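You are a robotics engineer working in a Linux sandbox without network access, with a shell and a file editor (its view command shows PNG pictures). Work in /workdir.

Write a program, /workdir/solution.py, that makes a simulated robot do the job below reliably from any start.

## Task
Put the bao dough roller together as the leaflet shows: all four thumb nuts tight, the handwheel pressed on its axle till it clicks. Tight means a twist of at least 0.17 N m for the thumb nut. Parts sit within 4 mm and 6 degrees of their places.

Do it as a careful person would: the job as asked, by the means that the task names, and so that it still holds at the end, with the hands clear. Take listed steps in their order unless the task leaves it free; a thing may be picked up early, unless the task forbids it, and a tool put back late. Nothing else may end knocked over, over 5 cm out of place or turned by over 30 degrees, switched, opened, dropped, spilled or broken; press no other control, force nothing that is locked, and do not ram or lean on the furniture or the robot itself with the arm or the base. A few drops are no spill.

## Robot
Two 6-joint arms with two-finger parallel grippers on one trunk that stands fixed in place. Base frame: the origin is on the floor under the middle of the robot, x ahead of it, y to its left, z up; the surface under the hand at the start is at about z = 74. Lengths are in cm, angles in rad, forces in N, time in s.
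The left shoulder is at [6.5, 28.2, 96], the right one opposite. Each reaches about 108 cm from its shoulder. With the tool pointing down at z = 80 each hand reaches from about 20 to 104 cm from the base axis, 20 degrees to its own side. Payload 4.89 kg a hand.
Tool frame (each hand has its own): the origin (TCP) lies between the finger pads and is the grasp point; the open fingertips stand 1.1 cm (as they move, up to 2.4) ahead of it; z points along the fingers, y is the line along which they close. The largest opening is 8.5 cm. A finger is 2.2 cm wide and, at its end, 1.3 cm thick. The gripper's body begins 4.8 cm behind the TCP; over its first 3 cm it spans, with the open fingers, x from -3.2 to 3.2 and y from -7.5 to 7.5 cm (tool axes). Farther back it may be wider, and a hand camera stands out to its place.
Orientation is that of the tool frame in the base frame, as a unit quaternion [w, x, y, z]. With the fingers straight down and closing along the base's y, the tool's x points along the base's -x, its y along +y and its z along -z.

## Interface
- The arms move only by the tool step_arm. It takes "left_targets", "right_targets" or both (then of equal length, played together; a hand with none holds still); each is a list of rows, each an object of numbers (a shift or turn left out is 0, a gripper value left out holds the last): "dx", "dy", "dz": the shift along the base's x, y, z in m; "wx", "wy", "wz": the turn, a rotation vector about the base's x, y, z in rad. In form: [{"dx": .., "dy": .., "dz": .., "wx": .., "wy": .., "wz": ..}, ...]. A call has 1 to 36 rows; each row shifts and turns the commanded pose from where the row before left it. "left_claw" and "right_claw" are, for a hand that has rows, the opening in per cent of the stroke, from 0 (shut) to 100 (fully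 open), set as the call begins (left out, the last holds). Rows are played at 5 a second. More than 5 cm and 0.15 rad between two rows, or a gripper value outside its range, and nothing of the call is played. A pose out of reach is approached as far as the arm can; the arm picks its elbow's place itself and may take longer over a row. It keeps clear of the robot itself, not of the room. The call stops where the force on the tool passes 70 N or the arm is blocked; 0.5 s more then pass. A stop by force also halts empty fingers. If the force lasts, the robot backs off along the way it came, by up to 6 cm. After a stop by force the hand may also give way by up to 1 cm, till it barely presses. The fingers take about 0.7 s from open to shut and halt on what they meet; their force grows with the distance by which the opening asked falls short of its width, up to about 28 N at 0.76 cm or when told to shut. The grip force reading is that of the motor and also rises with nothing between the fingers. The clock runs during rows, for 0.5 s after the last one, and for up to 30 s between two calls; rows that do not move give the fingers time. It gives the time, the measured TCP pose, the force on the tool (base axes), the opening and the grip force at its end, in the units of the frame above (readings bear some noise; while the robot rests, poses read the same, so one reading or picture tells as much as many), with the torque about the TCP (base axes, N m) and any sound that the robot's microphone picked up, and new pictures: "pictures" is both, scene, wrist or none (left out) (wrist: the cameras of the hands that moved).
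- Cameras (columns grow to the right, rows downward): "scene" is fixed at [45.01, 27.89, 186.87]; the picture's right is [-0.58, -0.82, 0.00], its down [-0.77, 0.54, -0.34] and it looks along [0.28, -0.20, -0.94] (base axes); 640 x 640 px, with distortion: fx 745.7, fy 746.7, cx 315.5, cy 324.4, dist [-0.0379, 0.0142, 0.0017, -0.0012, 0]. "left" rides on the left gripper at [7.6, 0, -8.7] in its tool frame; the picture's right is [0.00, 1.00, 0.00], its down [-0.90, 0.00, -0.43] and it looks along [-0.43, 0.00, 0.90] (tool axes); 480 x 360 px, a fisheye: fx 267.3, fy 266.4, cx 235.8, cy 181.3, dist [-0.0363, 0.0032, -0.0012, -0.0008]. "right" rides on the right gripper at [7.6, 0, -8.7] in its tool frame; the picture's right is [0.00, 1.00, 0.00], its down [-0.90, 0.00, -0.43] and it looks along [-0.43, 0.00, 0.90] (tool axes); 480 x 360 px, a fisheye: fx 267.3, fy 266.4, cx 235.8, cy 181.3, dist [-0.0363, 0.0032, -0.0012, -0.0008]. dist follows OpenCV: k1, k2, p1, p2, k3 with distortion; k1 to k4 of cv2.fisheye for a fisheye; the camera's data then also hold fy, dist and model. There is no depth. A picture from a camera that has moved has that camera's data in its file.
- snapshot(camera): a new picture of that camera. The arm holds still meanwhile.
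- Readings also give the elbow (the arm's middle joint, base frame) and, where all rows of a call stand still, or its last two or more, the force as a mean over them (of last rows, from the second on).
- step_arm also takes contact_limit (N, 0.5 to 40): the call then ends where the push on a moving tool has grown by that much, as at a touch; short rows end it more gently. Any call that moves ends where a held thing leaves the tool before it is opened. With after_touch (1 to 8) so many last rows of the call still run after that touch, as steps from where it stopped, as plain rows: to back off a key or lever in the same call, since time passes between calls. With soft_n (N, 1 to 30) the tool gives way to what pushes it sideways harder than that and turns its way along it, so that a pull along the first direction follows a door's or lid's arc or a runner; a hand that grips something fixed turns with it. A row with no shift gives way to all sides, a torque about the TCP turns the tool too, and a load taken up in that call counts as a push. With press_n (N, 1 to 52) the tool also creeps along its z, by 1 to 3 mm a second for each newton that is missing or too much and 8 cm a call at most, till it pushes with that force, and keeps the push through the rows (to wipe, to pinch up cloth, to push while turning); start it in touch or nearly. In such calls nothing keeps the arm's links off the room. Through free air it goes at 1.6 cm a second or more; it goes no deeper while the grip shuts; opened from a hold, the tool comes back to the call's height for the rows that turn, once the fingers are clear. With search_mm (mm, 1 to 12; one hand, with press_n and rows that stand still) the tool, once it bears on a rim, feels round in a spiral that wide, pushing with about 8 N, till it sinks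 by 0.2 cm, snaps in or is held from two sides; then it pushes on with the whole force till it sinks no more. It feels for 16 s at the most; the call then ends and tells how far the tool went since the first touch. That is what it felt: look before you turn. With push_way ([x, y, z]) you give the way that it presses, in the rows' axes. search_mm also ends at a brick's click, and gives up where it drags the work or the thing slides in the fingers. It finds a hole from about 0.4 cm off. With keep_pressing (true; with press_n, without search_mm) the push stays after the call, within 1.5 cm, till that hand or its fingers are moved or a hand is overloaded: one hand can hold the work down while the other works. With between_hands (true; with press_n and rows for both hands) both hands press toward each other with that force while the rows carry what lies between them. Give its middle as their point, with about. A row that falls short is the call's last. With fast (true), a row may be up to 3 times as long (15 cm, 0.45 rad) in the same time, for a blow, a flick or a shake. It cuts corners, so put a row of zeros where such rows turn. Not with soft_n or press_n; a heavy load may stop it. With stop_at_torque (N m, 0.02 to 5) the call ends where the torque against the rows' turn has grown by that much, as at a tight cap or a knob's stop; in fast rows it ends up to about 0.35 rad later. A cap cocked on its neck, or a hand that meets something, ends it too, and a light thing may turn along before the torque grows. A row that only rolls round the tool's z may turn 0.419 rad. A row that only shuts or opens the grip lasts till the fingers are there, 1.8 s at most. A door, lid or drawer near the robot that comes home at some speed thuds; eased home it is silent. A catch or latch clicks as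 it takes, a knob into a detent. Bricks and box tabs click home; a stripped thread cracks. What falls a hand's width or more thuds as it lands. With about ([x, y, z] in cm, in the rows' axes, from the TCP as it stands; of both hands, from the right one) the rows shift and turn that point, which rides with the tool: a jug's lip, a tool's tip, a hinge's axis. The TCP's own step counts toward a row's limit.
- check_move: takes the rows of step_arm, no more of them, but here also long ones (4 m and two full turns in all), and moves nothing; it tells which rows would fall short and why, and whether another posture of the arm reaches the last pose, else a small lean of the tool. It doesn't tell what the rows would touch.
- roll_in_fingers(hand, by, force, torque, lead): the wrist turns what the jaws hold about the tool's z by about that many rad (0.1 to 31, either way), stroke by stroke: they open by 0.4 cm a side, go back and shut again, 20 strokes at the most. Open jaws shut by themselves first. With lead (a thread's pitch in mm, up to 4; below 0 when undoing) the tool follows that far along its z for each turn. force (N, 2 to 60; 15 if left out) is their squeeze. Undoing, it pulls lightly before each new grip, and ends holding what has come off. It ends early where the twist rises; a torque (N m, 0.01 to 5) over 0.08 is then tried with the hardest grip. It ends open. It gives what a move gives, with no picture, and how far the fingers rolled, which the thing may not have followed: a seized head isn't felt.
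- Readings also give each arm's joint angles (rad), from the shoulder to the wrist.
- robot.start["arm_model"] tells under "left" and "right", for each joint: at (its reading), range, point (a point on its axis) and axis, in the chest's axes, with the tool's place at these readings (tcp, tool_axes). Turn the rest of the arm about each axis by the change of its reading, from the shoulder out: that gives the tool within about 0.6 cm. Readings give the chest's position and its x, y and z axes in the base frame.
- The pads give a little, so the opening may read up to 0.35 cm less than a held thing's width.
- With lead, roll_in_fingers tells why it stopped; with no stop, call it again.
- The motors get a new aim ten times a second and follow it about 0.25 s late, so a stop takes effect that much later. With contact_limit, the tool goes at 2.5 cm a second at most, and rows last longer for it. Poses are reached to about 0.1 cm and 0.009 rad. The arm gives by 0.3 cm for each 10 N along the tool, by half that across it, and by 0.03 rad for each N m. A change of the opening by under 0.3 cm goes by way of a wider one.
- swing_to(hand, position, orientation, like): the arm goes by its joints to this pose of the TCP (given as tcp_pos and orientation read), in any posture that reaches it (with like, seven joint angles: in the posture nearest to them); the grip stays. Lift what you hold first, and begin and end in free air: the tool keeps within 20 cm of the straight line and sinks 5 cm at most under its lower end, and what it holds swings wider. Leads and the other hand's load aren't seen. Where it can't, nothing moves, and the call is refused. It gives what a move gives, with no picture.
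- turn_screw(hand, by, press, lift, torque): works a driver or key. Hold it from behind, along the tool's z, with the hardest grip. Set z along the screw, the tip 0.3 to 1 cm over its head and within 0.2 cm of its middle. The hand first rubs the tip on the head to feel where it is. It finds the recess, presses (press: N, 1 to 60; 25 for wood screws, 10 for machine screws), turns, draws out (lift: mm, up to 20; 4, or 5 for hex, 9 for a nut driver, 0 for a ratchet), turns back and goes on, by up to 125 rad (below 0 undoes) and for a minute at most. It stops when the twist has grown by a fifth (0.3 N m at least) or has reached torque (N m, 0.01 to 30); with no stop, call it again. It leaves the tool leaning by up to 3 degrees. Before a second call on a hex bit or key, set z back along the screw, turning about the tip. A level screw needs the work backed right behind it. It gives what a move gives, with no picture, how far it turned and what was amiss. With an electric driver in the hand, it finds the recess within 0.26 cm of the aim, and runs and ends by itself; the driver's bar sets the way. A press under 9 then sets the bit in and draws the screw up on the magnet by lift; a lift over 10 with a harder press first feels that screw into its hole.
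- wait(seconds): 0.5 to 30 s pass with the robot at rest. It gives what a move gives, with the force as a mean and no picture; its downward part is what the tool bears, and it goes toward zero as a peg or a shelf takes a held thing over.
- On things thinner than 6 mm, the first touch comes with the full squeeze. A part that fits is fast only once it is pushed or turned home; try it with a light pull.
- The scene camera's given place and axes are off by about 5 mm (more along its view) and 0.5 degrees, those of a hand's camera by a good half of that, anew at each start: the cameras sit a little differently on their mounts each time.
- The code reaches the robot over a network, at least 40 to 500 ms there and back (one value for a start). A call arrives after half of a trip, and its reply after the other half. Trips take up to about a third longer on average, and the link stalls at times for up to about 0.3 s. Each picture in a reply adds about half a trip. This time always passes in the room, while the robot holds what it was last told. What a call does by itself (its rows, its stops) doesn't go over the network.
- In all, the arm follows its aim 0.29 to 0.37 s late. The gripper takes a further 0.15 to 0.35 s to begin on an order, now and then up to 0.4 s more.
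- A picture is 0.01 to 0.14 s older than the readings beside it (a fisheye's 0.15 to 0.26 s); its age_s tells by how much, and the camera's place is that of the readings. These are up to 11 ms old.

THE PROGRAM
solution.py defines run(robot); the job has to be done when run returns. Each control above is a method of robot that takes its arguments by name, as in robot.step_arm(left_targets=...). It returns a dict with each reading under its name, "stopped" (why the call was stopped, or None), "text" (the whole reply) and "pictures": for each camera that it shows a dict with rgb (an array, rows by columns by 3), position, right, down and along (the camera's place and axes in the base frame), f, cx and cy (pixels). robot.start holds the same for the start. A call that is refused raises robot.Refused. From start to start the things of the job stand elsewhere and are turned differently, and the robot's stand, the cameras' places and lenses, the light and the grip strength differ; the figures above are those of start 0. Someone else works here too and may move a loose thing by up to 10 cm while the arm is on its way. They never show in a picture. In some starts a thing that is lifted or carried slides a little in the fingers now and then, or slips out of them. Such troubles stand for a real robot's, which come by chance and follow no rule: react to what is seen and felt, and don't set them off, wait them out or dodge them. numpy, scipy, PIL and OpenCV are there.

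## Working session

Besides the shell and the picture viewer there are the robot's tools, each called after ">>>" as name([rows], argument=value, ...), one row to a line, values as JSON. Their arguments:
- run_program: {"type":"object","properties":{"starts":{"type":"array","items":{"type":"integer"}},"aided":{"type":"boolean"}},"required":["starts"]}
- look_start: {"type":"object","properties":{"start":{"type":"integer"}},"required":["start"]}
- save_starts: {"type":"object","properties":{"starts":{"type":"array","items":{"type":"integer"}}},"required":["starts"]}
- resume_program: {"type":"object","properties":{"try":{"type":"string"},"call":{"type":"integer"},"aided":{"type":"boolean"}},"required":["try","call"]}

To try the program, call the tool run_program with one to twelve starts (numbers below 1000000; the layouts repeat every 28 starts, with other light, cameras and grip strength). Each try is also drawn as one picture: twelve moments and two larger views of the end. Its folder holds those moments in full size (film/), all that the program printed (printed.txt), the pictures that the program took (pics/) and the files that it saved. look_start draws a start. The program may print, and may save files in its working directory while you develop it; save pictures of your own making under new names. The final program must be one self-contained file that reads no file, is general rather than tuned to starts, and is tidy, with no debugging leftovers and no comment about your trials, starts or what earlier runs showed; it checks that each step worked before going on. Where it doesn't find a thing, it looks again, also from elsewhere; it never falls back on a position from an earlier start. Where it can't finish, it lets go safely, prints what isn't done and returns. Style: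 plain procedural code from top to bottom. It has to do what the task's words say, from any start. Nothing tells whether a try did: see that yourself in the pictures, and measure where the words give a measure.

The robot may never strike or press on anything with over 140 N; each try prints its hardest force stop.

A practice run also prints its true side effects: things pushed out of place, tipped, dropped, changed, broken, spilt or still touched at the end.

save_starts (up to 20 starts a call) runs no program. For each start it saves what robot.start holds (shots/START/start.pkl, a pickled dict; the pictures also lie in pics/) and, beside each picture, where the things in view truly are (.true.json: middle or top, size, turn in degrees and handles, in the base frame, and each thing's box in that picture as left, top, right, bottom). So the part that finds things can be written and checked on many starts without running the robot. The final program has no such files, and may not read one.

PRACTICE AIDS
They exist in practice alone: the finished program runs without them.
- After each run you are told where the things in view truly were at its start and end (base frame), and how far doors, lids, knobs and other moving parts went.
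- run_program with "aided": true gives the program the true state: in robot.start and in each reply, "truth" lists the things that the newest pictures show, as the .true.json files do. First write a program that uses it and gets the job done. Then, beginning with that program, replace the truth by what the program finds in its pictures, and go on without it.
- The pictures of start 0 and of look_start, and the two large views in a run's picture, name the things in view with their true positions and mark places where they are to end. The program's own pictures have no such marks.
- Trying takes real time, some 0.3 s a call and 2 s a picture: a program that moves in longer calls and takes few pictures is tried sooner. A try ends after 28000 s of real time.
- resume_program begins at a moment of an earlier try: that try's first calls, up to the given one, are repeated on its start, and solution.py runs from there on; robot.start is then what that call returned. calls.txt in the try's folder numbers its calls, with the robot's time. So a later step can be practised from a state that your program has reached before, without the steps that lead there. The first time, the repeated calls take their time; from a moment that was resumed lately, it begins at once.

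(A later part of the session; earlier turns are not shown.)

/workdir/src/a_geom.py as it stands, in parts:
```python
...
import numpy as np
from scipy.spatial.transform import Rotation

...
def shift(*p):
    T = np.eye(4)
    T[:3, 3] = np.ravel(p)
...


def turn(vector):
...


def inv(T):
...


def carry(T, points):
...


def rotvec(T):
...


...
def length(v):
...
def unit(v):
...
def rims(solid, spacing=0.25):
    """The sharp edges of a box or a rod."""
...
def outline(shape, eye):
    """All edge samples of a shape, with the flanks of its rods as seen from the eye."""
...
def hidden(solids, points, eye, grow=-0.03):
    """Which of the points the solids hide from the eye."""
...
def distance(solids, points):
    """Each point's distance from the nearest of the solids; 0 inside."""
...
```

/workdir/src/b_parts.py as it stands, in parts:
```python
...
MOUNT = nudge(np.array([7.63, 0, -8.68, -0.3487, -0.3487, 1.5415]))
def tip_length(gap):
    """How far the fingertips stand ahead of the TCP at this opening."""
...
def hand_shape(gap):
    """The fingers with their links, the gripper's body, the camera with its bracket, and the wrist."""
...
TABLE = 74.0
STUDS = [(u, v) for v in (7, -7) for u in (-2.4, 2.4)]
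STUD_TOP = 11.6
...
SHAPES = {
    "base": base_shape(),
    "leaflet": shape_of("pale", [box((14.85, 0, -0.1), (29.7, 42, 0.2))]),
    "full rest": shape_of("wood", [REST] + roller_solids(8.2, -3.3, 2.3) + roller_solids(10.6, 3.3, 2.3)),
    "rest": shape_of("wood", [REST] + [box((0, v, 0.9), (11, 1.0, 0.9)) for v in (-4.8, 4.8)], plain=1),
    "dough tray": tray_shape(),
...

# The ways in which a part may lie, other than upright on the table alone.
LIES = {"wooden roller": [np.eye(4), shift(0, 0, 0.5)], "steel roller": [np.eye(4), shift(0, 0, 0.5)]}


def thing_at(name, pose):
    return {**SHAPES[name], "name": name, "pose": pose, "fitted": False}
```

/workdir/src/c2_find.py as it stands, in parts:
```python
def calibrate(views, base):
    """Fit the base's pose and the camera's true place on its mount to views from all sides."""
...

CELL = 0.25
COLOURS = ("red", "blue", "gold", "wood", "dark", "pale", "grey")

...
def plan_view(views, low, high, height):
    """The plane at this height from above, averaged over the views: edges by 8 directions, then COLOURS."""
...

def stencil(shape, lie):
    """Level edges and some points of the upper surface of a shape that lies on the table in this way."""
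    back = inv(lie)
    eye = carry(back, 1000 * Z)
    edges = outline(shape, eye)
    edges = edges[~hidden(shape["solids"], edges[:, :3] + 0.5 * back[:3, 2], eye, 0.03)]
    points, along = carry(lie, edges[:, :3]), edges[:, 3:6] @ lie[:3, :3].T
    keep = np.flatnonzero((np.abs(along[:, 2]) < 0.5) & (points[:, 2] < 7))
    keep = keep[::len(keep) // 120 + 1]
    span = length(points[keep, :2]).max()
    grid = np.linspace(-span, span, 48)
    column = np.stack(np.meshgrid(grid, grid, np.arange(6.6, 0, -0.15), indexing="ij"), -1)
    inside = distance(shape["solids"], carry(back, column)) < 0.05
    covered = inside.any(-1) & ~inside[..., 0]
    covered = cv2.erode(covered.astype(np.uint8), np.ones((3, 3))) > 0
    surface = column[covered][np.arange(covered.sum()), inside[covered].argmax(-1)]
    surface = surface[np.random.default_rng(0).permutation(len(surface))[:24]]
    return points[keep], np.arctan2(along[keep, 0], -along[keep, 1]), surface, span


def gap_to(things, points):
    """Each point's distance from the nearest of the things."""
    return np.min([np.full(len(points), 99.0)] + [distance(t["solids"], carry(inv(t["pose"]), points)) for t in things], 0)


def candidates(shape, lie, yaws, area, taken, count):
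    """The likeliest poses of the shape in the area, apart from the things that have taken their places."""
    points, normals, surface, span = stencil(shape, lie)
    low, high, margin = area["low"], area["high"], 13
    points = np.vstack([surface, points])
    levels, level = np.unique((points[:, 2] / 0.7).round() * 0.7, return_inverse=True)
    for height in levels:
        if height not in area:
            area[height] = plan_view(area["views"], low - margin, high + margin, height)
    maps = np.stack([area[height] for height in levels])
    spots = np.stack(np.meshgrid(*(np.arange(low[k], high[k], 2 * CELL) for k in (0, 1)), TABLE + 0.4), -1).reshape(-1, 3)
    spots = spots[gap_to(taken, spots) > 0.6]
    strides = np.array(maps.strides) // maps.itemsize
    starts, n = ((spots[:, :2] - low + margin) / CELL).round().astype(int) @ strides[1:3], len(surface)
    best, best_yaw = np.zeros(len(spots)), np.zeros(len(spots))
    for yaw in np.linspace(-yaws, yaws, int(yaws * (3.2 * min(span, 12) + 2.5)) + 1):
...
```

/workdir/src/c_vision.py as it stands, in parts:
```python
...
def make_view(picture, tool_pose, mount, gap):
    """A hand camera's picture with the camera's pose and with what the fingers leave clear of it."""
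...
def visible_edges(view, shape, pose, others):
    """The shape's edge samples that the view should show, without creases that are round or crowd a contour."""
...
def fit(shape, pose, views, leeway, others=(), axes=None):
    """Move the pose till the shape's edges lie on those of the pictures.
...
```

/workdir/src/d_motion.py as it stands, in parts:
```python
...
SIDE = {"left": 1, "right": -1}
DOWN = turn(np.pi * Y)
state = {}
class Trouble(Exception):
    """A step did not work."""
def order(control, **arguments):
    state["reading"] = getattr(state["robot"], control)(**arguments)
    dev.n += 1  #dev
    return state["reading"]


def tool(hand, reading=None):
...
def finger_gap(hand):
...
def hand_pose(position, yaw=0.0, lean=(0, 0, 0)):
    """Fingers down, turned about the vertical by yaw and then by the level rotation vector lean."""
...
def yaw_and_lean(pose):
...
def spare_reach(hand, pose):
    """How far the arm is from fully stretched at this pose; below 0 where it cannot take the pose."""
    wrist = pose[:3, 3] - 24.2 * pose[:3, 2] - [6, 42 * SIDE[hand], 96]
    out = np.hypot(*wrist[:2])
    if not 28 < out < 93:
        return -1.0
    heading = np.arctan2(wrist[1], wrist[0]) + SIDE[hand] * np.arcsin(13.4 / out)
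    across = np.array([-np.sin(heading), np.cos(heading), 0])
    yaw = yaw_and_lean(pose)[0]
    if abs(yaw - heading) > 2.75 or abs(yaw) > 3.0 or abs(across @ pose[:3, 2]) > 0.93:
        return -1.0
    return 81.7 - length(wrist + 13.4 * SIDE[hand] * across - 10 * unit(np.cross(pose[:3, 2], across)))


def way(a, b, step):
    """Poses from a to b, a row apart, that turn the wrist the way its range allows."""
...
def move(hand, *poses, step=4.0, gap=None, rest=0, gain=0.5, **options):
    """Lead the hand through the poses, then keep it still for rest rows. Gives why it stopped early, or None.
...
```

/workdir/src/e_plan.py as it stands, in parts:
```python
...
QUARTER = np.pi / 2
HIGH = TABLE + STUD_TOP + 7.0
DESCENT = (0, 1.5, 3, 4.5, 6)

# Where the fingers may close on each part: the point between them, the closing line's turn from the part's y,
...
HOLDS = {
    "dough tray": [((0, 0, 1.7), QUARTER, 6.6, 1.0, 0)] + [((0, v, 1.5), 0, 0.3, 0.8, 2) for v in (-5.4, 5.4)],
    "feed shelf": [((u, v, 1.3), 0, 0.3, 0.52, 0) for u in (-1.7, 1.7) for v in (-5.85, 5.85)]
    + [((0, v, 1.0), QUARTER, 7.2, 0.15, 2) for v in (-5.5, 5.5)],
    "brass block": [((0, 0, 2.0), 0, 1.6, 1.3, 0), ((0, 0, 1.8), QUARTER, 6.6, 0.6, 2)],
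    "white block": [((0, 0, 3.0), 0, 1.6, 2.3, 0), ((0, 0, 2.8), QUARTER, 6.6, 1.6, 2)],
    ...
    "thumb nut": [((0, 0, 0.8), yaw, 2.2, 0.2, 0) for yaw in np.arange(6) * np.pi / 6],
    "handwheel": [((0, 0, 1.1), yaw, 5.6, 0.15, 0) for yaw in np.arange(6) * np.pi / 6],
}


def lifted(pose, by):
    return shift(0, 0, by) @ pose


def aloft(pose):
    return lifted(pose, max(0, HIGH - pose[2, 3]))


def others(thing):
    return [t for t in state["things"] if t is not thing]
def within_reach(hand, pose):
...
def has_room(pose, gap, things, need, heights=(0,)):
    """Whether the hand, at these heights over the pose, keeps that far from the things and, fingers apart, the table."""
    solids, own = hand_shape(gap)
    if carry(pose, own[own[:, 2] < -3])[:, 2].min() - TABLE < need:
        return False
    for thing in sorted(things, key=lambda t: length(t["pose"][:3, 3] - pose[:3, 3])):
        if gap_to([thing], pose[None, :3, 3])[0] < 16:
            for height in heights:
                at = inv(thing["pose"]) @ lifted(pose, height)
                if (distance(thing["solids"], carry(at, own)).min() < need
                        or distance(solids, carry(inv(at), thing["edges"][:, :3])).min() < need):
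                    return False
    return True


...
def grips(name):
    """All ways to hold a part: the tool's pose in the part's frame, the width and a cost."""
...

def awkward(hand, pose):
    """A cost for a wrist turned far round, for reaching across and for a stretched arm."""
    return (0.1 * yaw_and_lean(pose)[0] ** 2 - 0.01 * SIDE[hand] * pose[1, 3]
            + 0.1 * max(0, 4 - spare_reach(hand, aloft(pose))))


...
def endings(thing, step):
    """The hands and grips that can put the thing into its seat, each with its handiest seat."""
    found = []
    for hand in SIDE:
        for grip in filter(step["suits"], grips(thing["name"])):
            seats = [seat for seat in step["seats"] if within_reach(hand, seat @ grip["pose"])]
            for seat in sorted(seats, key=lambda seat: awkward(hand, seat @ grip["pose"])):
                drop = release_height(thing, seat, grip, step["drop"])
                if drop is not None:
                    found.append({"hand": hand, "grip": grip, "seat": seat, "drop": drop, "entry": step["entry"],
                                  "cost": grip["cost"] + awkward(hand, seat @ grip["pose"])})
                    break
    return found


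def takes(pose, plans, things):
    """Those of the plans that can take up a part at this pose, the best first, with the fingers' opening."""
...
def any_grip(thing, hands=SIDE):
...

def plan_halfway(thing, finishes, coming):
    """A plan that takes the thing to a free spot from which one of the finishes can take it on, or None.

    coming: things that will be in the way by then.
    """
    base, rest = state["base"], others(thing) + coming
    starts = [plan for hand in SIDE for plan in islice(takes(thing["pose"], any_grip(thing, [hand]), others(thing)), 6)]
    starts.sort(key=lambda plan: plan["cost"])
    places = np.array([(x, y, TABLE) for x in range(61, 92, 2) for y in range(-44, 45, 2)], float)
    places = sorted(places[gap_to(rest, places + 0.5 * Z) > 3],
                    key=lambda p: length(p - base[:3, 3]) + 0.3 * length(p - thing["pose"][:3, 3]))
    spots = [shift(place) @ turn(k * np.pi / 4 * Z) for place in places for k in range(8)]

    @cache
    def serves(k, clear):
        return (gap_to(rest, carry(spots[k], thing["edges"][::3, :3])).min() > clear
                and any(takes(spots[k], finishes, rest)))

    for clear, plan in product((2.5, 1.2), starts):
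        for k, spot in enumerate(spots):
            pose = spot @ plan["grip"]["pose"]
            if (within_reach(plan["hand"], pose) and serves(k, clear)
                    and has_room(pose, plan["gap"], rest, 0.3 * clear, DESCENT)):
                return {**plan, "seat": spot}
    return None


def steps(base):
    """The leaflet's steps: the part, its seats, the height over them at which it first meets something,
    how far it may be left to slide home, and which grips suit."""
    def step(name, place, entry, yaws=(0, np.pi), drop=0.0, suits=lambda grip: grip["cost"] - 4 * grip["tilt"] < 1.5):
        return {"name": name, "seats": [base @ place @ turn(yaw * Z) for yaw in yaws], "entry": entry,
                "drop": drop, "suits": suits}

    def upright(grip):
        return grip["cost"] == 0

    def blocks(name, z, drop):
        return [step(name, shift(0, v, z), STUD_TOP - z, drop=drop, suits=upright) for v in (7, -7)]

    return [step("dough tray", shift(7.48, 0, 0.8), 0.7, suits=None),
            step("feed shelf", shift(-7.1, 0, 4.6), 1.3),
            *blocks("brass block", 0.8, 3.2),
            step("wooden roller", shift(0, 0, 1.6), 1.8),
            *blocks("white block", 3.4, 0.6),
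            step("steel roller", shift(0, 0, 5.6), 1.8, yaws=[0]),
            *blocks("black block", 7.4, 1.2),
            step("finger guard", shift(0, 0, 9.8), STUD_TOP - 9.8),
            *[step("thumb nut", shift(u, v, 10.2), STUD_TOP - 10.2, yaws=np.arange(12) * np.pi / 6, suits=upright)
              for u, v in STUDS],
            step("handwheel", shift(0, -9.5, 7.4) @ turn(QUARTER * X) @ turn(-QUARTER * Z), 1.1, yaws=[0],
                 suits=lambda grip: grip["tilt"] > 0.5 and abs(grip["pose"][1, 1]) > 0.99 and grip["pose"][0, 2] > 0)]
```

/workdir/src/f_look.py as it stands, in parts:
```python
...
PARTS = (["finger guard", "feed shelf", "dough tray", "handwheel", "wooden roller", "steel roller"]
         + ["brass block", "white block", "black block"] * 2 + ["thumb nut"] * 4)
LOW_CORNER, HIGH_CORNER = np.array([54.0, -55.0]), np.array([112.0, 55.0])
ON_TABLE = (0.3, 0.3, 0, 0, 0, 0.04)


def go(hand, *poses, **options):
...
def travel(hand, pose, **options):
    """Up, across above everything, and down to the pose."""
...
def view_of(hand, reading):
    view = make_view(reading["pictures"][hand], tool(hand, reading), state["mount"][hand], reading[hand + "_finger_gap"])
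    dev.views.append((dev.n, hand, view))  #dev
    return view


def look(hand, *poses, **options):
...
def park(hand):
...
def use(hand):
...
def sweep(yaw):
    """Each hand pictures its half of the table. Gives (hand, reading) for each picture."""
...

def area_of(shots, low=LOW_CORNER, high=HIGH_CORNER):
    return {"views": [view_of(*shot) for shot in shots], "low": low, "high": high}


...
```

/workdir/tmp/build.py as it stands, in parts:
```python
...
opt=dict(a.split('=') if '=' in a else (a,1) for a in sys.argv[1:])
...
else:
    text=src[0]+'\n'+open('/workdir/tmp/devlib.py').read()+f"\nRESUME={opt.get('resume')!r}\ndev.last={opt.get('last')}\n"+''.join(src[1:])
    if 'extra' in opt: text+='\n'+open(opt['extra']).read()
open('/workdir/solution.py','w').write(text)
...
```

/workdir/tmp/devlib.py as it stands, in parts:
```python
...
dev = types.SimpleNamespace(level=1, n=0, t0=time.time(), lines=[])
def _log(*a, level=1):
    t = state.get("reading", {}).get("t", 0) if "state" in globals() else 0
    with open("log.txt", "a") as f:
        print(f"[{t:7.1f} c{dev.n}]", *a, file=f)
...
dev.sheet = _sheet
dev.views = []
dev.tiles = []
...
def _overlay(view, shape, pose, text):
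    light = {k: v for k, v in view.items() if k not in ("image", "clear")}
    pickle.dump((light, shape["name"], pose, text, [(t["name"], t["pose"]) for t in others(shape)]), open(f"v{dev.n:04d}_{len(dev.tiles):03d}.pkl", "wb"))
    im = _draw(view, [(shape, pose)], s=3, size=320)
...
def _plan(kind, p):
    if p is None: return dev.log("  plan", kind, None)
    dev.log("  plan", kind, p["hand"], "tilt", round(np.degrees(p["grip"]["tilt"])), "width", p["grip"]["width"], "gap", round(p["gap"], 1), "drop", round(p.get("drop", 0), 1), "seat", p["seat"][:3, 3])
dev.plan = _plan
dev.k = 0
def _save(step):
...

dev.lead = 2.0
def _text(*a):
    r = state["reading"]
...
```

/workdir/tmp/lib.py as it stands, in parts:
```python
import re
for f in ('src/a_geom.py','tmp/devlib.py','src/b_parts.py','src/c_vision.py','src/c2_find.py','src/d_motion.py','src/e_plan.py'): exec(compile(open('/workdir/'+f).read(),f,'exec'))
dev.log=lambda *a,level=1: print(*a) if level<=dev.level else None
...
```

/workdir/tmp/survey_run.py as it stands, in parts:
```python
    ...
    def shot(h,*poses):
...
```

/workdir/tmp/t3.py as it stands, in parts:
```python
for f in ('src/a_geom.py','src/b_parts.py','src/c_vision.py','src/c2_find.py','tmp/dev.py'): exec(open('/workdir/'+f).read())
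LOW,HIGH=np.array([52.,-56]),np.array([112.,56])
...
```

View /workdir/tmp/a.png

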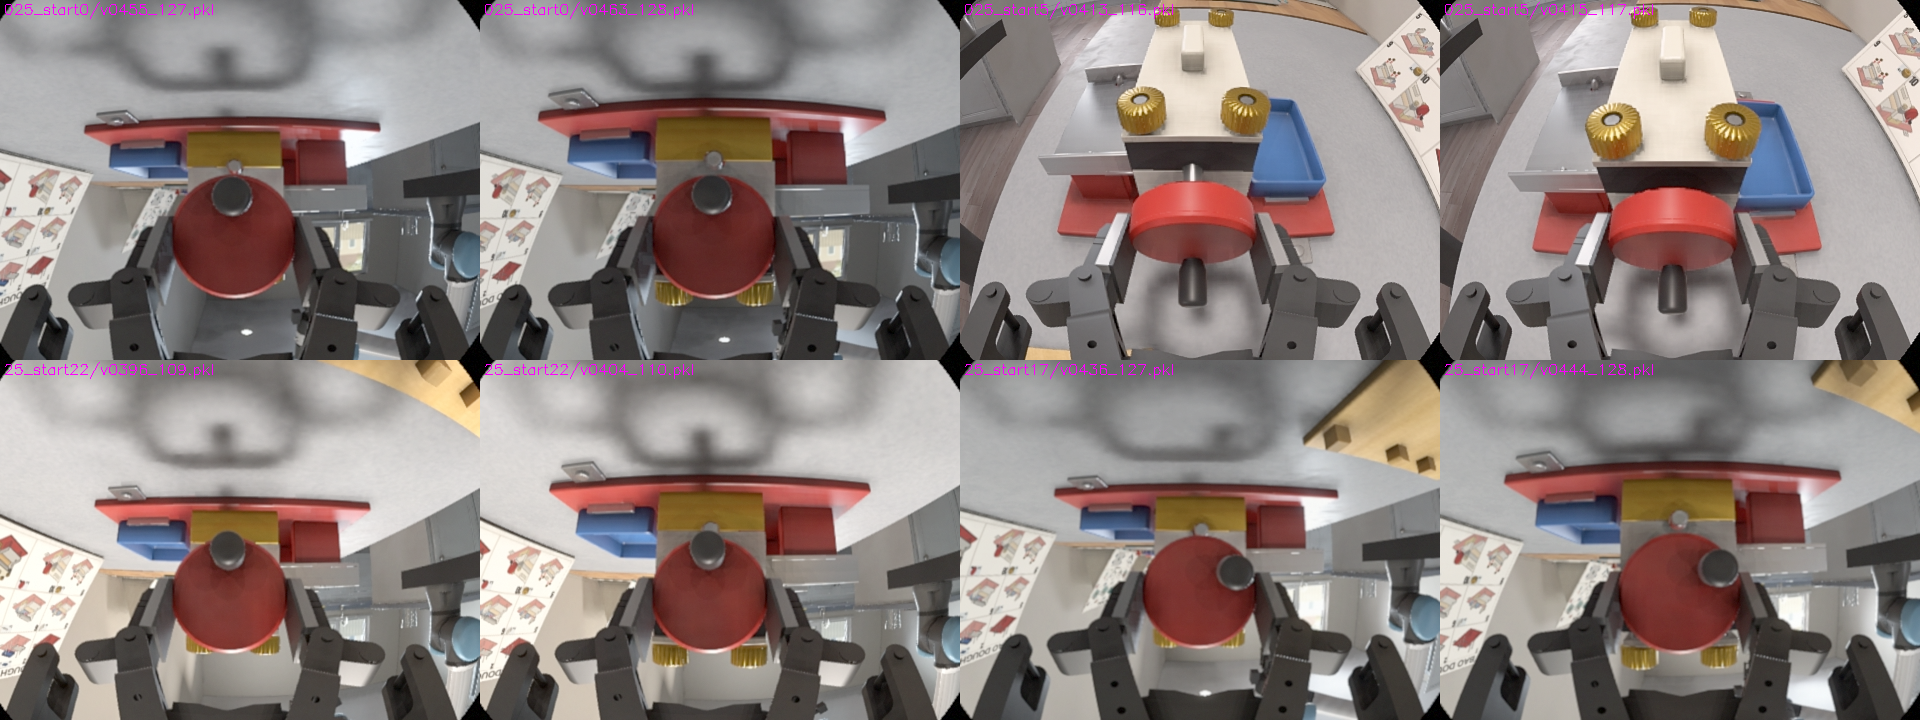

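```bash
cd /workdir; cp -r src tmp/src_025; python3 - <<'E'
import re
def sub(f,a,b,n=1):
    s=open(f).read(); assert s.count(a)>=1,(f,a); open(f,'w').write(s.replace(a,b) if n==0 else s.replace(a,b,n))

# ---- parts
f='src/b_parts.py'
sub(f,'''# The ways in which a part may lie, other than upright on the table alone.
LIES = {"wooden roller": [np.eye(4), shift(0, 0, 0.5)], "steel roller": [np.eye(4), shift(0, 0, 0.5)]}


def thing_at(name, pose):
    return {**SHAPES[name], "name": name, "pose": pose, "fitted": False}
''','''

def thing_at(name, pose):
    return {**SHAPES[name], "name": name, "pose": pose, "fitted": False, "disturbed": False}


def corners(name, pose):
    return carry(pose, np.vstack([rims(solid)[:, :3] for solid in SHAPES[name]["solids"]]))


def middle(name, pose):
    points = corners(name, pose)
    return (points.min(0) + points.max(0)) / 2


def grounded(name, pose):
    """The pose shifted so that the thing has its middle over the origin and its lowest point at height 0."""
    return shift(*-middle(name, pose)[:2], -corners(name, pose)[:, 2].min()) @ pose


def upright_lies(name):
    """A part stands on the table; a roller may also lie on its rest."""
    return [np.eye(4)] + [shift(0, 0, 0.5)] * ("roller" in name)


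@cache
def fallen_lies(name):
    """The ways in which a part may lie or lean after a fall, without those that look alike."""
    most = 45 if "roller" in name else 90 if name in ("thumb nut", "white block") else 180
    lies = []
    for tilt in np.radians(np.arange(0, most + 1, 15)):
        n = 2 * int(4 * np.sin(tilt) + 0.9) or 0.5
        headings = {"thumb nut": [0], "wooden roller": [0], "steel roller": [0, np.pi],
                    "handwheel": np.arange(2 * n) * np.pi / n}.get(name, np.arange(n) * np.pi / n)
        lies += [grounded(name, turn(tilt * np.array([np.cos(a), np.sin(a), 0]))) for a in headings]
    return lies
''')

# ---- finding
f='src/c2_find.py'
s=open(f).read()
i=s.index('def stencil(')
s=s[:i]+'''def stencil(shape, lie):
    """Level edges of a shape that lies on the table in this way, and some points of its upper and lower sides."""
    back = inv(lie)
    eye = carry(back, 1000 * Z)
    edges = outline(shape, eye)
    edges = edges[~hidden(shape["solids"], edges[:, :3] + 0.5 * back[:3, 2], eye, 0.03)]
    points, along = carry(lie, edges[:, :3]), edges[:, 3:6] @ lie[:3, :3].T
    keep = np.flatnonzero((np.abs(along[:, 2]) < 0.5) & (points[:, 2] < 7))
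    keep = keep[::len(keep) // 120 + 1]
    span = length(points[keep, :2]).max(initial=1)
    grid = np.linspace(-span, span, 48)
    columns = np.stack(np.meshgrid(grid, grid, np.arange(6.6, 0, -0.15), indexing="ij"), -1)
    inside = distance(shape["solids"], carry(back, columns)) < 0.05
    covered = cv2.erode((inside.any(-1) & ~inside[..., 0]).astype(np.uint8), np.ones((3, 3))) > 0
    some = np.random.default_rng(0).permutation(covered.sum())[:24]
    columns, inside, rows = columns[covered][some], inside[covered][some], np.arange(len(some))
    upper, lower = columns[rows, inside.argmax(-1)], columns[rows, -1 - inside[:, ::-1].argmax(-1)]
    return points[keep], np.arctan2(along[keep, 0], -along[keep, 1]), upper, lower, span


def gap_to(things, points):
    """Each point's distance from the nearest of the things."""
    gaps = [distance(t["solids"], carry(inv(t["pose"]), points)) for t in things]
    return np.min([np.full(len(points), 99.0)] + gaps, 0)


def search_area(views, low, high, beneath=()):
    """Plan views of a part of the table at all heights, and the heights of the things that something may lie on."""
    low, high = np.maximum(low, LOW_CORNER), np.minimum(high, HIGH_CORNER)
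    corner = np.array([*low - MARGIN, TABLE])
    outlines = [carry(t["pose"], rims(solid)[:, :3]) - corner for t in beneath for solid in t["solids"]]
    top = 7.5 + STUD_TOP * bool(beneath)
    maps = np.stack([plan_view(views, low - MARGIN, high + MARGIN, height) for height in np.arange(0, top, LEVEL)])
    ground = np.zeros(maps.shape[1:3], np.float32)
    for points in sorted(outlines, key=lambda points: points[:, 2].max()):
        hull = cv2.convexHull((points[:, 1::-1] / CELL).round().astype(np.int32))
        cv2.fillConvexPoly(ground, hull, min(points[:, 2].max(), STUD_TOP))
    spots = np.stack(np.meshgrid(*(np.arange(low[k], high[k], 2 * CELL) for k in (0, 1)), TABLE), -1).reshape(-1, 3)
    return {"views": views, "corner": corner, "maps": maps, "ground": ground, "spots": spots}


def candidates(shape, lie, yaws, area, spots, count):
    """The likeliest scores and poses of the shape at these spots of the area, turned by up to yaws."""
    points, normals, upper, lower, span = stencil(shape, lie)
    maps, n = area["maps"], len(upper)
    if n < 4 or len(points) < 8:
        return []
    points = np.vstack([upper, points])
    _, rows, columns, channels = maps.shape
    starts = ((spots - area["corner"])[:, :2] / CELL).round().astype(int) @ [columns, 1]
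    levels = (points[:, 2] / LEVEL).round().astype(int)
    best = np.zeros((len(spots), 3))
    for yaw in np.linspace(-yaws, yaws, int(yaws * (3.2 * min(span, 12) + 2.5)) + 1):
        cells = (carry(turn(yaw * Z), points)[:, :2] / CELL).round().astype(int) @ [columns, 1]
        channel = np.r_[[8 + COLOURS.index(shape["colour"])] * n, ((normals + yaw) * 8 / np.pi).round().astype(int) % 8]
        index = (levels * rows * columns + cells) * channels + channel
        rest = np.zeros(len(spots))
        if area["ground"].any():
            rest = (area["ground"].take(starts[:, None] + cells[:n], mode="clip") - lower[:, 2]).max(1).clip(0)
        at = (starts + (rest / LEVEL).round().astype(int) * rows * columns)[:, None] * channels
        colour = maps.take(at + index[:n], mode="clip").mean(1)
        likely = np.flatnonzero(colour > 0.3)
        score = colour[likely] * maps.take(at[likely] + index[n:], mode="clip").mean(1)
        better = score > best[likely, 0]
        best[likely[better]] = np.c_[score, rest[likely], np.full(len(likely), yaw)][better]
    found = []
    while len(found) < count and best[:, 0].max(initial=0) > 0.1:
        k = best[:, 0].argmax()
        score, rest, yaw = best[k]
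        found.append((score, shift(spots[k] + rest * Z) @ turn(yaw * Z) @ lie))
        best[length(spots - spots[k]) < 1.2] = 0
    return found


def likeliest(name, poses, views, leeway, others):
    """Fit the thing from each of the poses. Gives the result that explains most edges, and its share of edges found."""
    results = []
    for pose in poses:
        pose, support = fit(SHAPES[name], pose, views, leeway, others, shift(middle(name, pose)))
        count = sum(len(visible_edges(view, SHAPES[name], pose, others)) for view in views)
        results.append(((support - 0.35) * count, pose, support))
        dev.log("      tried", name, middle(name, pose), pose[2, :3], round(support, 2), count, round(results[-1][0]), level=2)  #dev
    return max(results, key=lambda result: result[0])[1:]


def crank_turns(name, pose):
    """The pose, and for the handwheel the same with its crank anywhere round."""
    return [pose @ turn(k * np.pi / 6 * Z) for k in range(12 if name == "handwheel" else 1)]


def find(name, area, taken, lies=None, yaws=None):
    """The upright thing of this name that fits the area's pictures best, apart from the taken things, or None."""
    shape, best, merit = SHAPES[name], None, 0
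    spots = area["spots"][gap_to(taken, area["spots"] + 0.4 * Z) > 0.6]
    yaws = yaws or (np.pi if name in ("handwheel", "steel roller", "full rest") else np.pi / 2)
    for lie in lies or upright_lies(name):
        for score, pose in candidates(shape, lie, yaws, area, spots, 4):
            pose, support = likeliest(name, crank_turns(name, pose), area["views"], ON_TABLE, taken)
            dev.log("    candidate", name, pose[:2, 3], round(score, 2), round(support, 2), level=2)  #dev
            if support > 0.42 and support * score > merit:
                best, merit = thing_at(name, pose), support * score
    return best


def find_fallen(name, area, taken, guesses):
    """The part of this name in whatever way it lies in the area or at one of the guesses, or None."""
    views = area["views"]
    found = [c for lie in fallen_lies(name) for c in candidates(SHAPES[name], lie, np.pi, area, area["spots"], 2)]
    poses = guesses + [pose for _, pose in sorted(found, key=lambda c: -c[0])[:30]]
    if not poses:
        return None
    pose = likeliest(name, poses, views, TUMBLED, taken)[0]
    centre = shift(middle(name, np.eye(4)))
    flips = [pose @ centre @ turn(np.pi * axis) @ inv(centre) for axis in (X, Y, Z)]
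    flips = [flip for flip in flips if flip[2, 2] > min(lie[2, 2] for lie in fallen_lies(name)) - 0.1]
    pose, support = likeliest(name, crank_turns(name, pose) + flips, views, TUMBLED, taken)
    dev.log("    fallen", name, middle(name, pose), "up", pose[2, :3], round(support, 2), dev.err(thing_at(name, pose)))  #dev
    if pose[2, 2] > 0.95:
        level = shift(*pose[:2, 3], TABLE) @ turn(np.arctan2(pose[1, 0], pose[0, 0]) * Z)
        level, share = likeliest(name, [level @ lie for lie in upright_lies(name)], views, ON_TABLE, taken)
        if share > 0.9 * support:
            pose, support = level, share
    return thing_at(name, pose) if support > 0.42 else None
'''
s=s.replace('''CELL = 0.25
''','''CELL, LEVEL, MARGIN = 0.25, 0.7, 13
LOW_CORNER, HIGH_CORNER = np.array([54.0, -55.0]), np.array([112.0, 55.0])
ON_TABLE = (0.35, 0.35, 0, 0, 0, 0.06)
TUMBLED = (0.4, 0.4, 0.4, 0.1, 0.1, 0.08)
''')
open(f,'w').write(s)

# ---- motion
f='src/d_motion.py'
sub(f,'''    state["reading"] = getattr(state["robot"], control)(**arguments)
''','''    try:
        state["reading"] = getattr(state["robot"], control)(**arguments)
    except state["robot"].Refused as refusal:
        raise Trouble(f"{control} was refused: {refusal}")
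''')
sub(f,'''    if abs(yaw - heading) > 2.75 or abs(yaw) > 3.0 or abs(across @ pose[:3, 2]) > 0.93:
        return -1.0
    return 81.7 - length(wrist + 13.4 * SIDE[hand] * across - 10 * unit(np.cross(pose[:3, 2], across)))
''','''    if abs(yaw - heading) > 2.75 or abs(yaw) > 3.0 or abs(across @ pose[:3, 2]) > 0.93:
        return -1.0
    forearm_end = wrist + 13.4 * SIDE[hand] * across - 10 * unit(np.cross(pose[:3, 2], across))
    return 81.7 - length(forearm_end) if 96 + forearm_end[2] > TABLE + 11 else -1.0
''')

# ---- planning
f='src/e_plan.py'
sub(f,'''HIGH = TABLE + STUD_TOP + 7.0
''','''HIGH = TABLE + STUD_TOP + 7.0
LOW = TABLE + 5.5
''')
sub(f,'''    "handwheel": [((0, 0, 1.1), yaw, 5.6, 0.15, 0) for yaw in np.arange(6) * np.pi / 6],
}
''','''    "handwheel": [((0, 0, 1.1), yaw, 5.6, 0.15, 0) for yaw in np.arange(6) * np.pi / 6],
}

# More points, turns and widths, for parts that have fallen over.
ROUGH_HOLDS = {
    "dough tray": [((0, v, 1.2), QUARTER, 6.6) for v in (-4, 4)],
    "feed shelf": [((0, v, 0.5), QUARTER, 7.2) for v in (-5.2, 0, 5.2)],
    "brass block": [((0, 0, 1.3), QUARTER, 6.6)] + [((u, 0, 1.3), 0, 1.6) for u in (-2.2, 2.2)],
    "white block": [((0, 0, 2.0), QUARTER, 6.6)] + [((u, 0, 2.0), 0, 1.6) for u in (-2.2, 2.2)],
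    "black block": [((0, 0, 1.2), QUARTER, 6.6)] + [((u, 0, 1.2), 0, 1.6) for u in (-2.2, 2.2)],
    "finger guard": [((0, v, 0.2), QUARTER, 6.6) for v in (-6, 0, 6)],
}
''')
sub(f,'''    return lifted(pose, max(0, HIGH - pose[2, 3]))
''','''    """The pose raised till the hand passes over everything."""
    return lifted(pose, max(0, HIGH + 12 * max(0, 0.7 + pose[2, 2]) - pose[2, 3]))
''')
sub(f,'''    """Whether the hand, at these heights over the pose, keeps that far from the things and, fingers apart, the table."""
    solids, own = hand_shape(gap)
    if carry(pose, own[own[:, 2] < -3])[:, 2].min() - TABLE < need:
        return False
''','''    """Whether the hand, at these heights over the pose, keeps that far from the things, and clear of the table."""
    solids, own = hand_shape(gap)
    if (carry(pose, own)[:, 2] - TABLE < np.where(own[:, 2] < -3, need, 0.1)).any():
        return False
''')
sub(f,'''def awkward(''','''@cache
def rough_grips(name):
    """Ways to hold a fallen part from any side, as in grips."""
    holds = [hold[:3] for hold in HOLDS[name]] + ROUGH_HOLDS.get(name, [])
    return [{"pose": hand_pose(point, yaw + flip) @ turn(tilt * Y) @ shift(0, 0, depth - tip_length(width)),
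             "width": width, "tilt": tilt, "cost": 1.2 - depth}
            for (point, yaw, width), flip in product(holds, (0, np.pi))
            for tilt, depth in product(np.radians(np.arange(-175, 180, 7)), (1.2, 0.7, 0.3, -0.1))]


def awkward(''')
sub(f,'''def plan_halfway(''','''def free_places(things):
    places = np.array([(x, y, TABLE) for x in range(61, 92, 2) for y in range(-44, 45, 2)], float)
    return places[gap_to(things, places + 0.5 * Z) > 3]


def plan_halfway(''')
sub(f,'''    places = np.array([(x, y, TABLE) for x in range(61, 92, 2) for y in range(-44, 45, 2)], float)
    places = sorted(places[gap_to(rest, places + 0.5 * Z) > 3],
                    key=lambda p: length(p - base[:3, 3]) + 0.3 * length(p - thing["pose"][:3, 3]))
''','''    places = sorted(free_places(rest), key=lambda p: length(p - base[:3, 3]) + 0.3 * length(p - thing["pose"][:3, 3]))
''')
s=open(f).read()
i=s.index('def steps(')
s=s[:i]+'''def most_upright(name, grip):
    """The most upright lie in which this grip can put a part down with the hand clear of the table, or None."""
    tilt = np.clip(grip["tilt"], -1.2, 1.2)
    for tilt in np.linspace(tilt, 0, int(abs(tilt) / 0.06) + 2):
        lie = grounded(name, DOWN @ turn(tilt * Y) @ inv(grip["pose"]))
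        if has_room(lifted(lie @ grip["pose"], TABLE - 0.05), grip["width"], [], 0.7):
            return lie
    return None


def plan_righting(thing):
    """A plan that takes a fallen part to a free spot and turns it upright, or as far that way as it goes, or None."""
    def wrist_is_clear(pose):
        return gap_to(rest, carry(pose, [(0, 0, -17), (0, 0, -24.2)])).min() > 7

    rest, plans = others(thing), []
    for grip in rough_grips(thing["name"]):
        pose = thing["pose"] @ grip["pose"]
        if pose[2, 2] < -0.6 and has_room(pose, grip["width"] + 0.3, [thing], 0.05) and wrist_is_clear(pose):
            lie = most_upright(thing["name"], grip)
            if lie is not None:
                cost = grip["cost"] + 3 * np.arccos(min(lie[2, 2], 1)) + np.arccos(min(-pose[2, 2], 1))
                plans += [{"hand": hand, "grip": grip, "lie": lie, "cost": cost} for hand in SIDE]
    places = free_places(rest)
    room = np.minimum(gap_to(rest, places + 0.5 * Z), np.minimum(places[:, 0] - LOW_CORNER[0], 12))
    places = places[np.argsort(0.05 * length(places - thing["pose"][:3, 3]) - room)[:80]]
    for plan in takes(thing["pose"], plans, state["things"]):
        for place, k in product(places, range(8)):
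            spot = shift(place) @ turn(k * np.pi / 4 * Z) @ plan["lie"]
            pose = spot @ plan["grip"]["pose"]
            if (within_reach(plan["hand"], pose) and wrist_is_clear(pose)
                    and gap_to(rest, corners(thing["name"], spot)).min() > 1.5
                    and has_room(pose, plan["gap"], rest, 0.5, DESCENT)):
                return {**plan, "seat": spot}
    return None


def steps(base):
    """The leaflet's steps, each with the part and its seats.

    entry: the height over the seat at which the part first meets something; drop: how far it may be left to slide home;
    play: the step by which to feel round where it catches; snug: how high it may seem to stand when it is home;
    suits: which grips can put it in.
    """
    def step(name, place, entry, yaws=(0, np.pi), drop=0.0, play=0.05, snug=0.3, suits=sure):
        return {"name": name, "seats": [base @ place @ turn(yaw * Z) for yaw in yaws], "entry": entry,
                "drop": drop, "play": play, "snug": snug, "suits": suits}

    def sure(grip):
        return grip["cost"] - 4 * grip["tilt"] < 1.5

    def upright(grip):
        return grip["cost"] == 0

    def slanting(grip):
        return grip["tilt"] > 0.5 and abs(grip["pose"][1, 1]) > 0.99 and grip["pose"][0, 2] > 0

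    def blocks(name, z, drop):
        return [step(name, shift(0, v, z), STUD_TOP - z, drop=drop, snug=0.45, suits=upright) for v in (7, -7)]

    return [step("dough tray", shift(7.48, 0, 0.8), 0.7, play=0.13, snug=0.22, suits=None),
            step("feed shelf", shift(-7.1, 0, 4.6), 1.3, play=0.07),
            *blocks("brass block", 0.8, 3.2),
            step("wooden roller", shift(0, 0, 1.6), 1.8, play=0.1, snug=0.35),
            *blocks("white block", 3.4, 0.6),
            step("steel roller", shift(0, 0, 5.6), 1.8, yaws=[0], play=0.1, snug=0.35),
            *blocks("black block", 7.4, 1.2),
            step("finger guard", shift(0, 0, 9.8), STUD_TOP - 9.8, snug=0.13),
            *[step("thumb nut", shift(u, v, 10.2), STUD_TOP - 10.2, yaws=np.arange(12) * np.pi / 6, suits=upright)
              for u, v in STUDS],
            step("handwheel", shift(0, -9.3, 7.4) @ turn(QUARTER * X) @ turn(-QUARTER * Z), 1.3, yaws=[0], play=0.1,
                 suits=slanting)]
'''
s=s.replace('''                    found.append({"hand": hand, "grip": grip, "seat": seat, "drop": drop, "entry": step["entry"],
''','''                    found.append({**step, "hand": hand, "grip": grip, "seat": seat, "drop": drop,
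''')
open(f,'w').write(s)

# ---- looking
f='src/f_look.py'
sub(f,'''LOW_CORNER, HIGH_CORNER = np.array([54.0, -55.0]), np.array([112.0, 55.0])
ON_TABLE = (0.3, 0.3, 0, 0, 0, 0.04)
''','')
s=open(f).read()
i=s.index('def area_of(')
s=s[:i]+'''def views_of(shots):
    return [view_of(*shot) for shot in shots]


def views_round(spot, near):
    """Views of a spot from three sides, from this near if there is room."""
    hand, views = "left" if spot[1] > 0 else "right", []
    use(hand)
    for yaw in (-1.9, 0, 1.9):
        for far, lean in product(range(near, 24, 3), (0, 0.2, 0.4, 0.6)):
            pose = hand_pose(spot, yaw, -lean * Y) @ shift(4, 0, -far)
            if pose[2, 3] > TABLE + 8 and within_reach(hand, pose) and has_room(pose, 8.5, state["things"], 2, DESCENT):
                travel(hand, pose, gap=8.5, rest=2, pictures="wrist")
                views.append(view_of(hand, state["reading"]))
                break
    return views


def find_base():
    """Find the roller's base and calibrate each hand's camera on it. Gives the pictures of the table."""
    shots = []
    for yaw in (0, 1.2, -1.2):
        shots += sweep(yaw)
        base = find("base", search_area(views_of(shots), LOW_CORNER, HIGH_CORNER), [], yaws=0.6)
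        if base:
            break
    else:
        raise Trouble("the roller's base is not to be seen")
    for hand in ("right", "left"):
        use(hand)
        views, side = views_of(shot for shot in shots if shot[0] == hand), SIDE[hand]
        for dx, dy, yaw, tilt in ((0, 0, QUARTER * side, 0.1), (-2, 0, 0, 0), (0, 3 * side, -QUARTER * side, -0.2)):
            views.append(look(hand, hand_pose(base["pose"][:3, 3] + [dx, dy, 16], yaw) @ turn(tilt * Y)))
        base["pose"], correction, support = calibrate(views, base["pose"])
        dev.log("calibrated", hand, base["pose"][:2, 3], rotvec(base["pose"]), correction[:3, 3], support)  #dev
        if support < 0.5:
            raise Trouble("the roller's base is not to be made out")
        state["mount"][hand] = state["mount"][hand] @ correction
    state["base"] = base["pose"]
    state["things"].append(base)
    return shots


def find_stands(area):
    """Find the leaflet, which stands behind the base, and the rest that the rollers lie on."""
    things, off = state["things"], area["spots"] - state["base"][:3, 3]
    behind = {**area, "spots": area["spots"][(off[:, 0] > 14) & (np.abs(off[:, 1]) < 25)]}
    leaflet = find("leaflet", behind, things, [turn(-np.pi / 3 * Y)], 0.3)
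    things += [leaflet] * bool(leaflet)
    rest = find("full rest", area, things)
    dev.log("stands", bool(leaflet), bool(rest))  #dev
    if rest:
        things.append(thing_at("rest", rest["pose"]))
        for name, x in (("wooden roller", -3.3), ("steel roller", 3.3)):
            roller = thing_at(name, rest["pose"] @ shift(x, 0, 0.5))
            things += [roller] * still_there(roller, area["views"])


def loose(name=None):
    return [t for t in state["things"] if t["name"] in PARTS and not t["fitted"] and name in (None, t["name"])]


def missing():
    names = [t["name"] for t in state["things"]]
    return [name for k, name in enumerate(PARTS) if names.count(name) <= PARTS[:k].count(name)]


def still_there(thing, views):
    pose, support = fit(thing, thing["pose"], views, ON_TABLE, others(thing))
    dev.log("    stock", thing["name"], round(support, 2), level=2)  #dev
    if support > 0.45:
        thing["pose"] = pose
    return support > 0.45


def take_stock():
    """Find the base and all that lies on the table, if need be with more pictures from elsewhere."""
    views = views_of(find_base())
    area = search_area(views, LOW_CORNER, HIGH_CORNER)
    find_stands(area)
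    for yaw in (1.2, -1.2, None):
        for name in missing():
            thing = find(name, area, state["things"])
            state["things"] += [thing] * bool(thing)
            dev.log("found", name, *([thing["pose"][:3, 3], dev.err(thing)] if thing else [None]))  #dev
        if yaw and missing():
            views += views_of(sweep(yaw))
            area = search_area(views, LOW_CORNER, HIGH_CORNER)


def hunt(name, last):
    """Look for a part round the pose that it last had, first from afar and then closely."""
    guesses = [lifted(last, -fall) for fall in np.arange(0, last[2, 3] - TABLE + 0.4, 0.8)]
    spot, views = np.array([*middle(name, last)[:2], TABLE + 2]), []
    for reach, near in ((14, 16), (3, 9)):
        views += views_round(spot, near)
        dev.keep_hunt(name, last, guesses, spot, reach, views)  #dev
        area = search_area(views, spot[:2] - reach, spot[:2] + reach, state["things"])
        thing = find_fallen(name, area, state["things"], guesses)
        if not thing:
            return
        guesses, spot = [thing["pose"]], middle(name, thing["pose"])
    dev.overlay(views[-1], thing, thing["pose"], "hunt")  #dev
    state["things"].append(thing)


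def look_again():
    """Check all loose parts, and search for those that have moved: round their last places, then everywhere."""
    views = views_of(sweep(0))
    for thing in loose():
        if thing["disturbed"] or not still_there(thing, views):
            state["things"] = others(thing)
            hunt(thing["name"], thing["pose"])
    for yaw in (1.2, -1.2):
        if missing():
            views += views_of(sweep(yaw))
        for name in missing():
            area = search_area(views, LOW_CORNER, HIGH_CORNER)
            area["spots"] = area["spots"][gap_to(state["things"], area["spots"] + 0.4 * Z) > 0.3]
            thing = find_fallen(name, area, state["things"], [])
            if thing:
                hunt(name, thing["pose"])
'''
open(f,'w').write(s)
E
cat > src/g_act.py <<'E'


# ---------------------------------------------------------------- handling

IN_HAND = (0.03, 0.02, 0.4, 0.01, 0.04, 0.003)
IN_SEAT = (0.2, 0.2, 0.25, 0.03, 0.03, 0.02)
ON_STUD = (0.03, 0.03, 0.4, 0, 0, 0)
TIGHT, PITCH, THREAD_START = 0.24, 1.25, 0.75


def over(seat, height):
    return seat @ shift(0, 0, height)


def sight(thing, views, leeway=ON_TABLE):
    """Correct the thing's pose from new views; the last of them must show it about where it should be."""
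    pose = fit(thing, thing["pose"], views, leeway, others(thing))[0]
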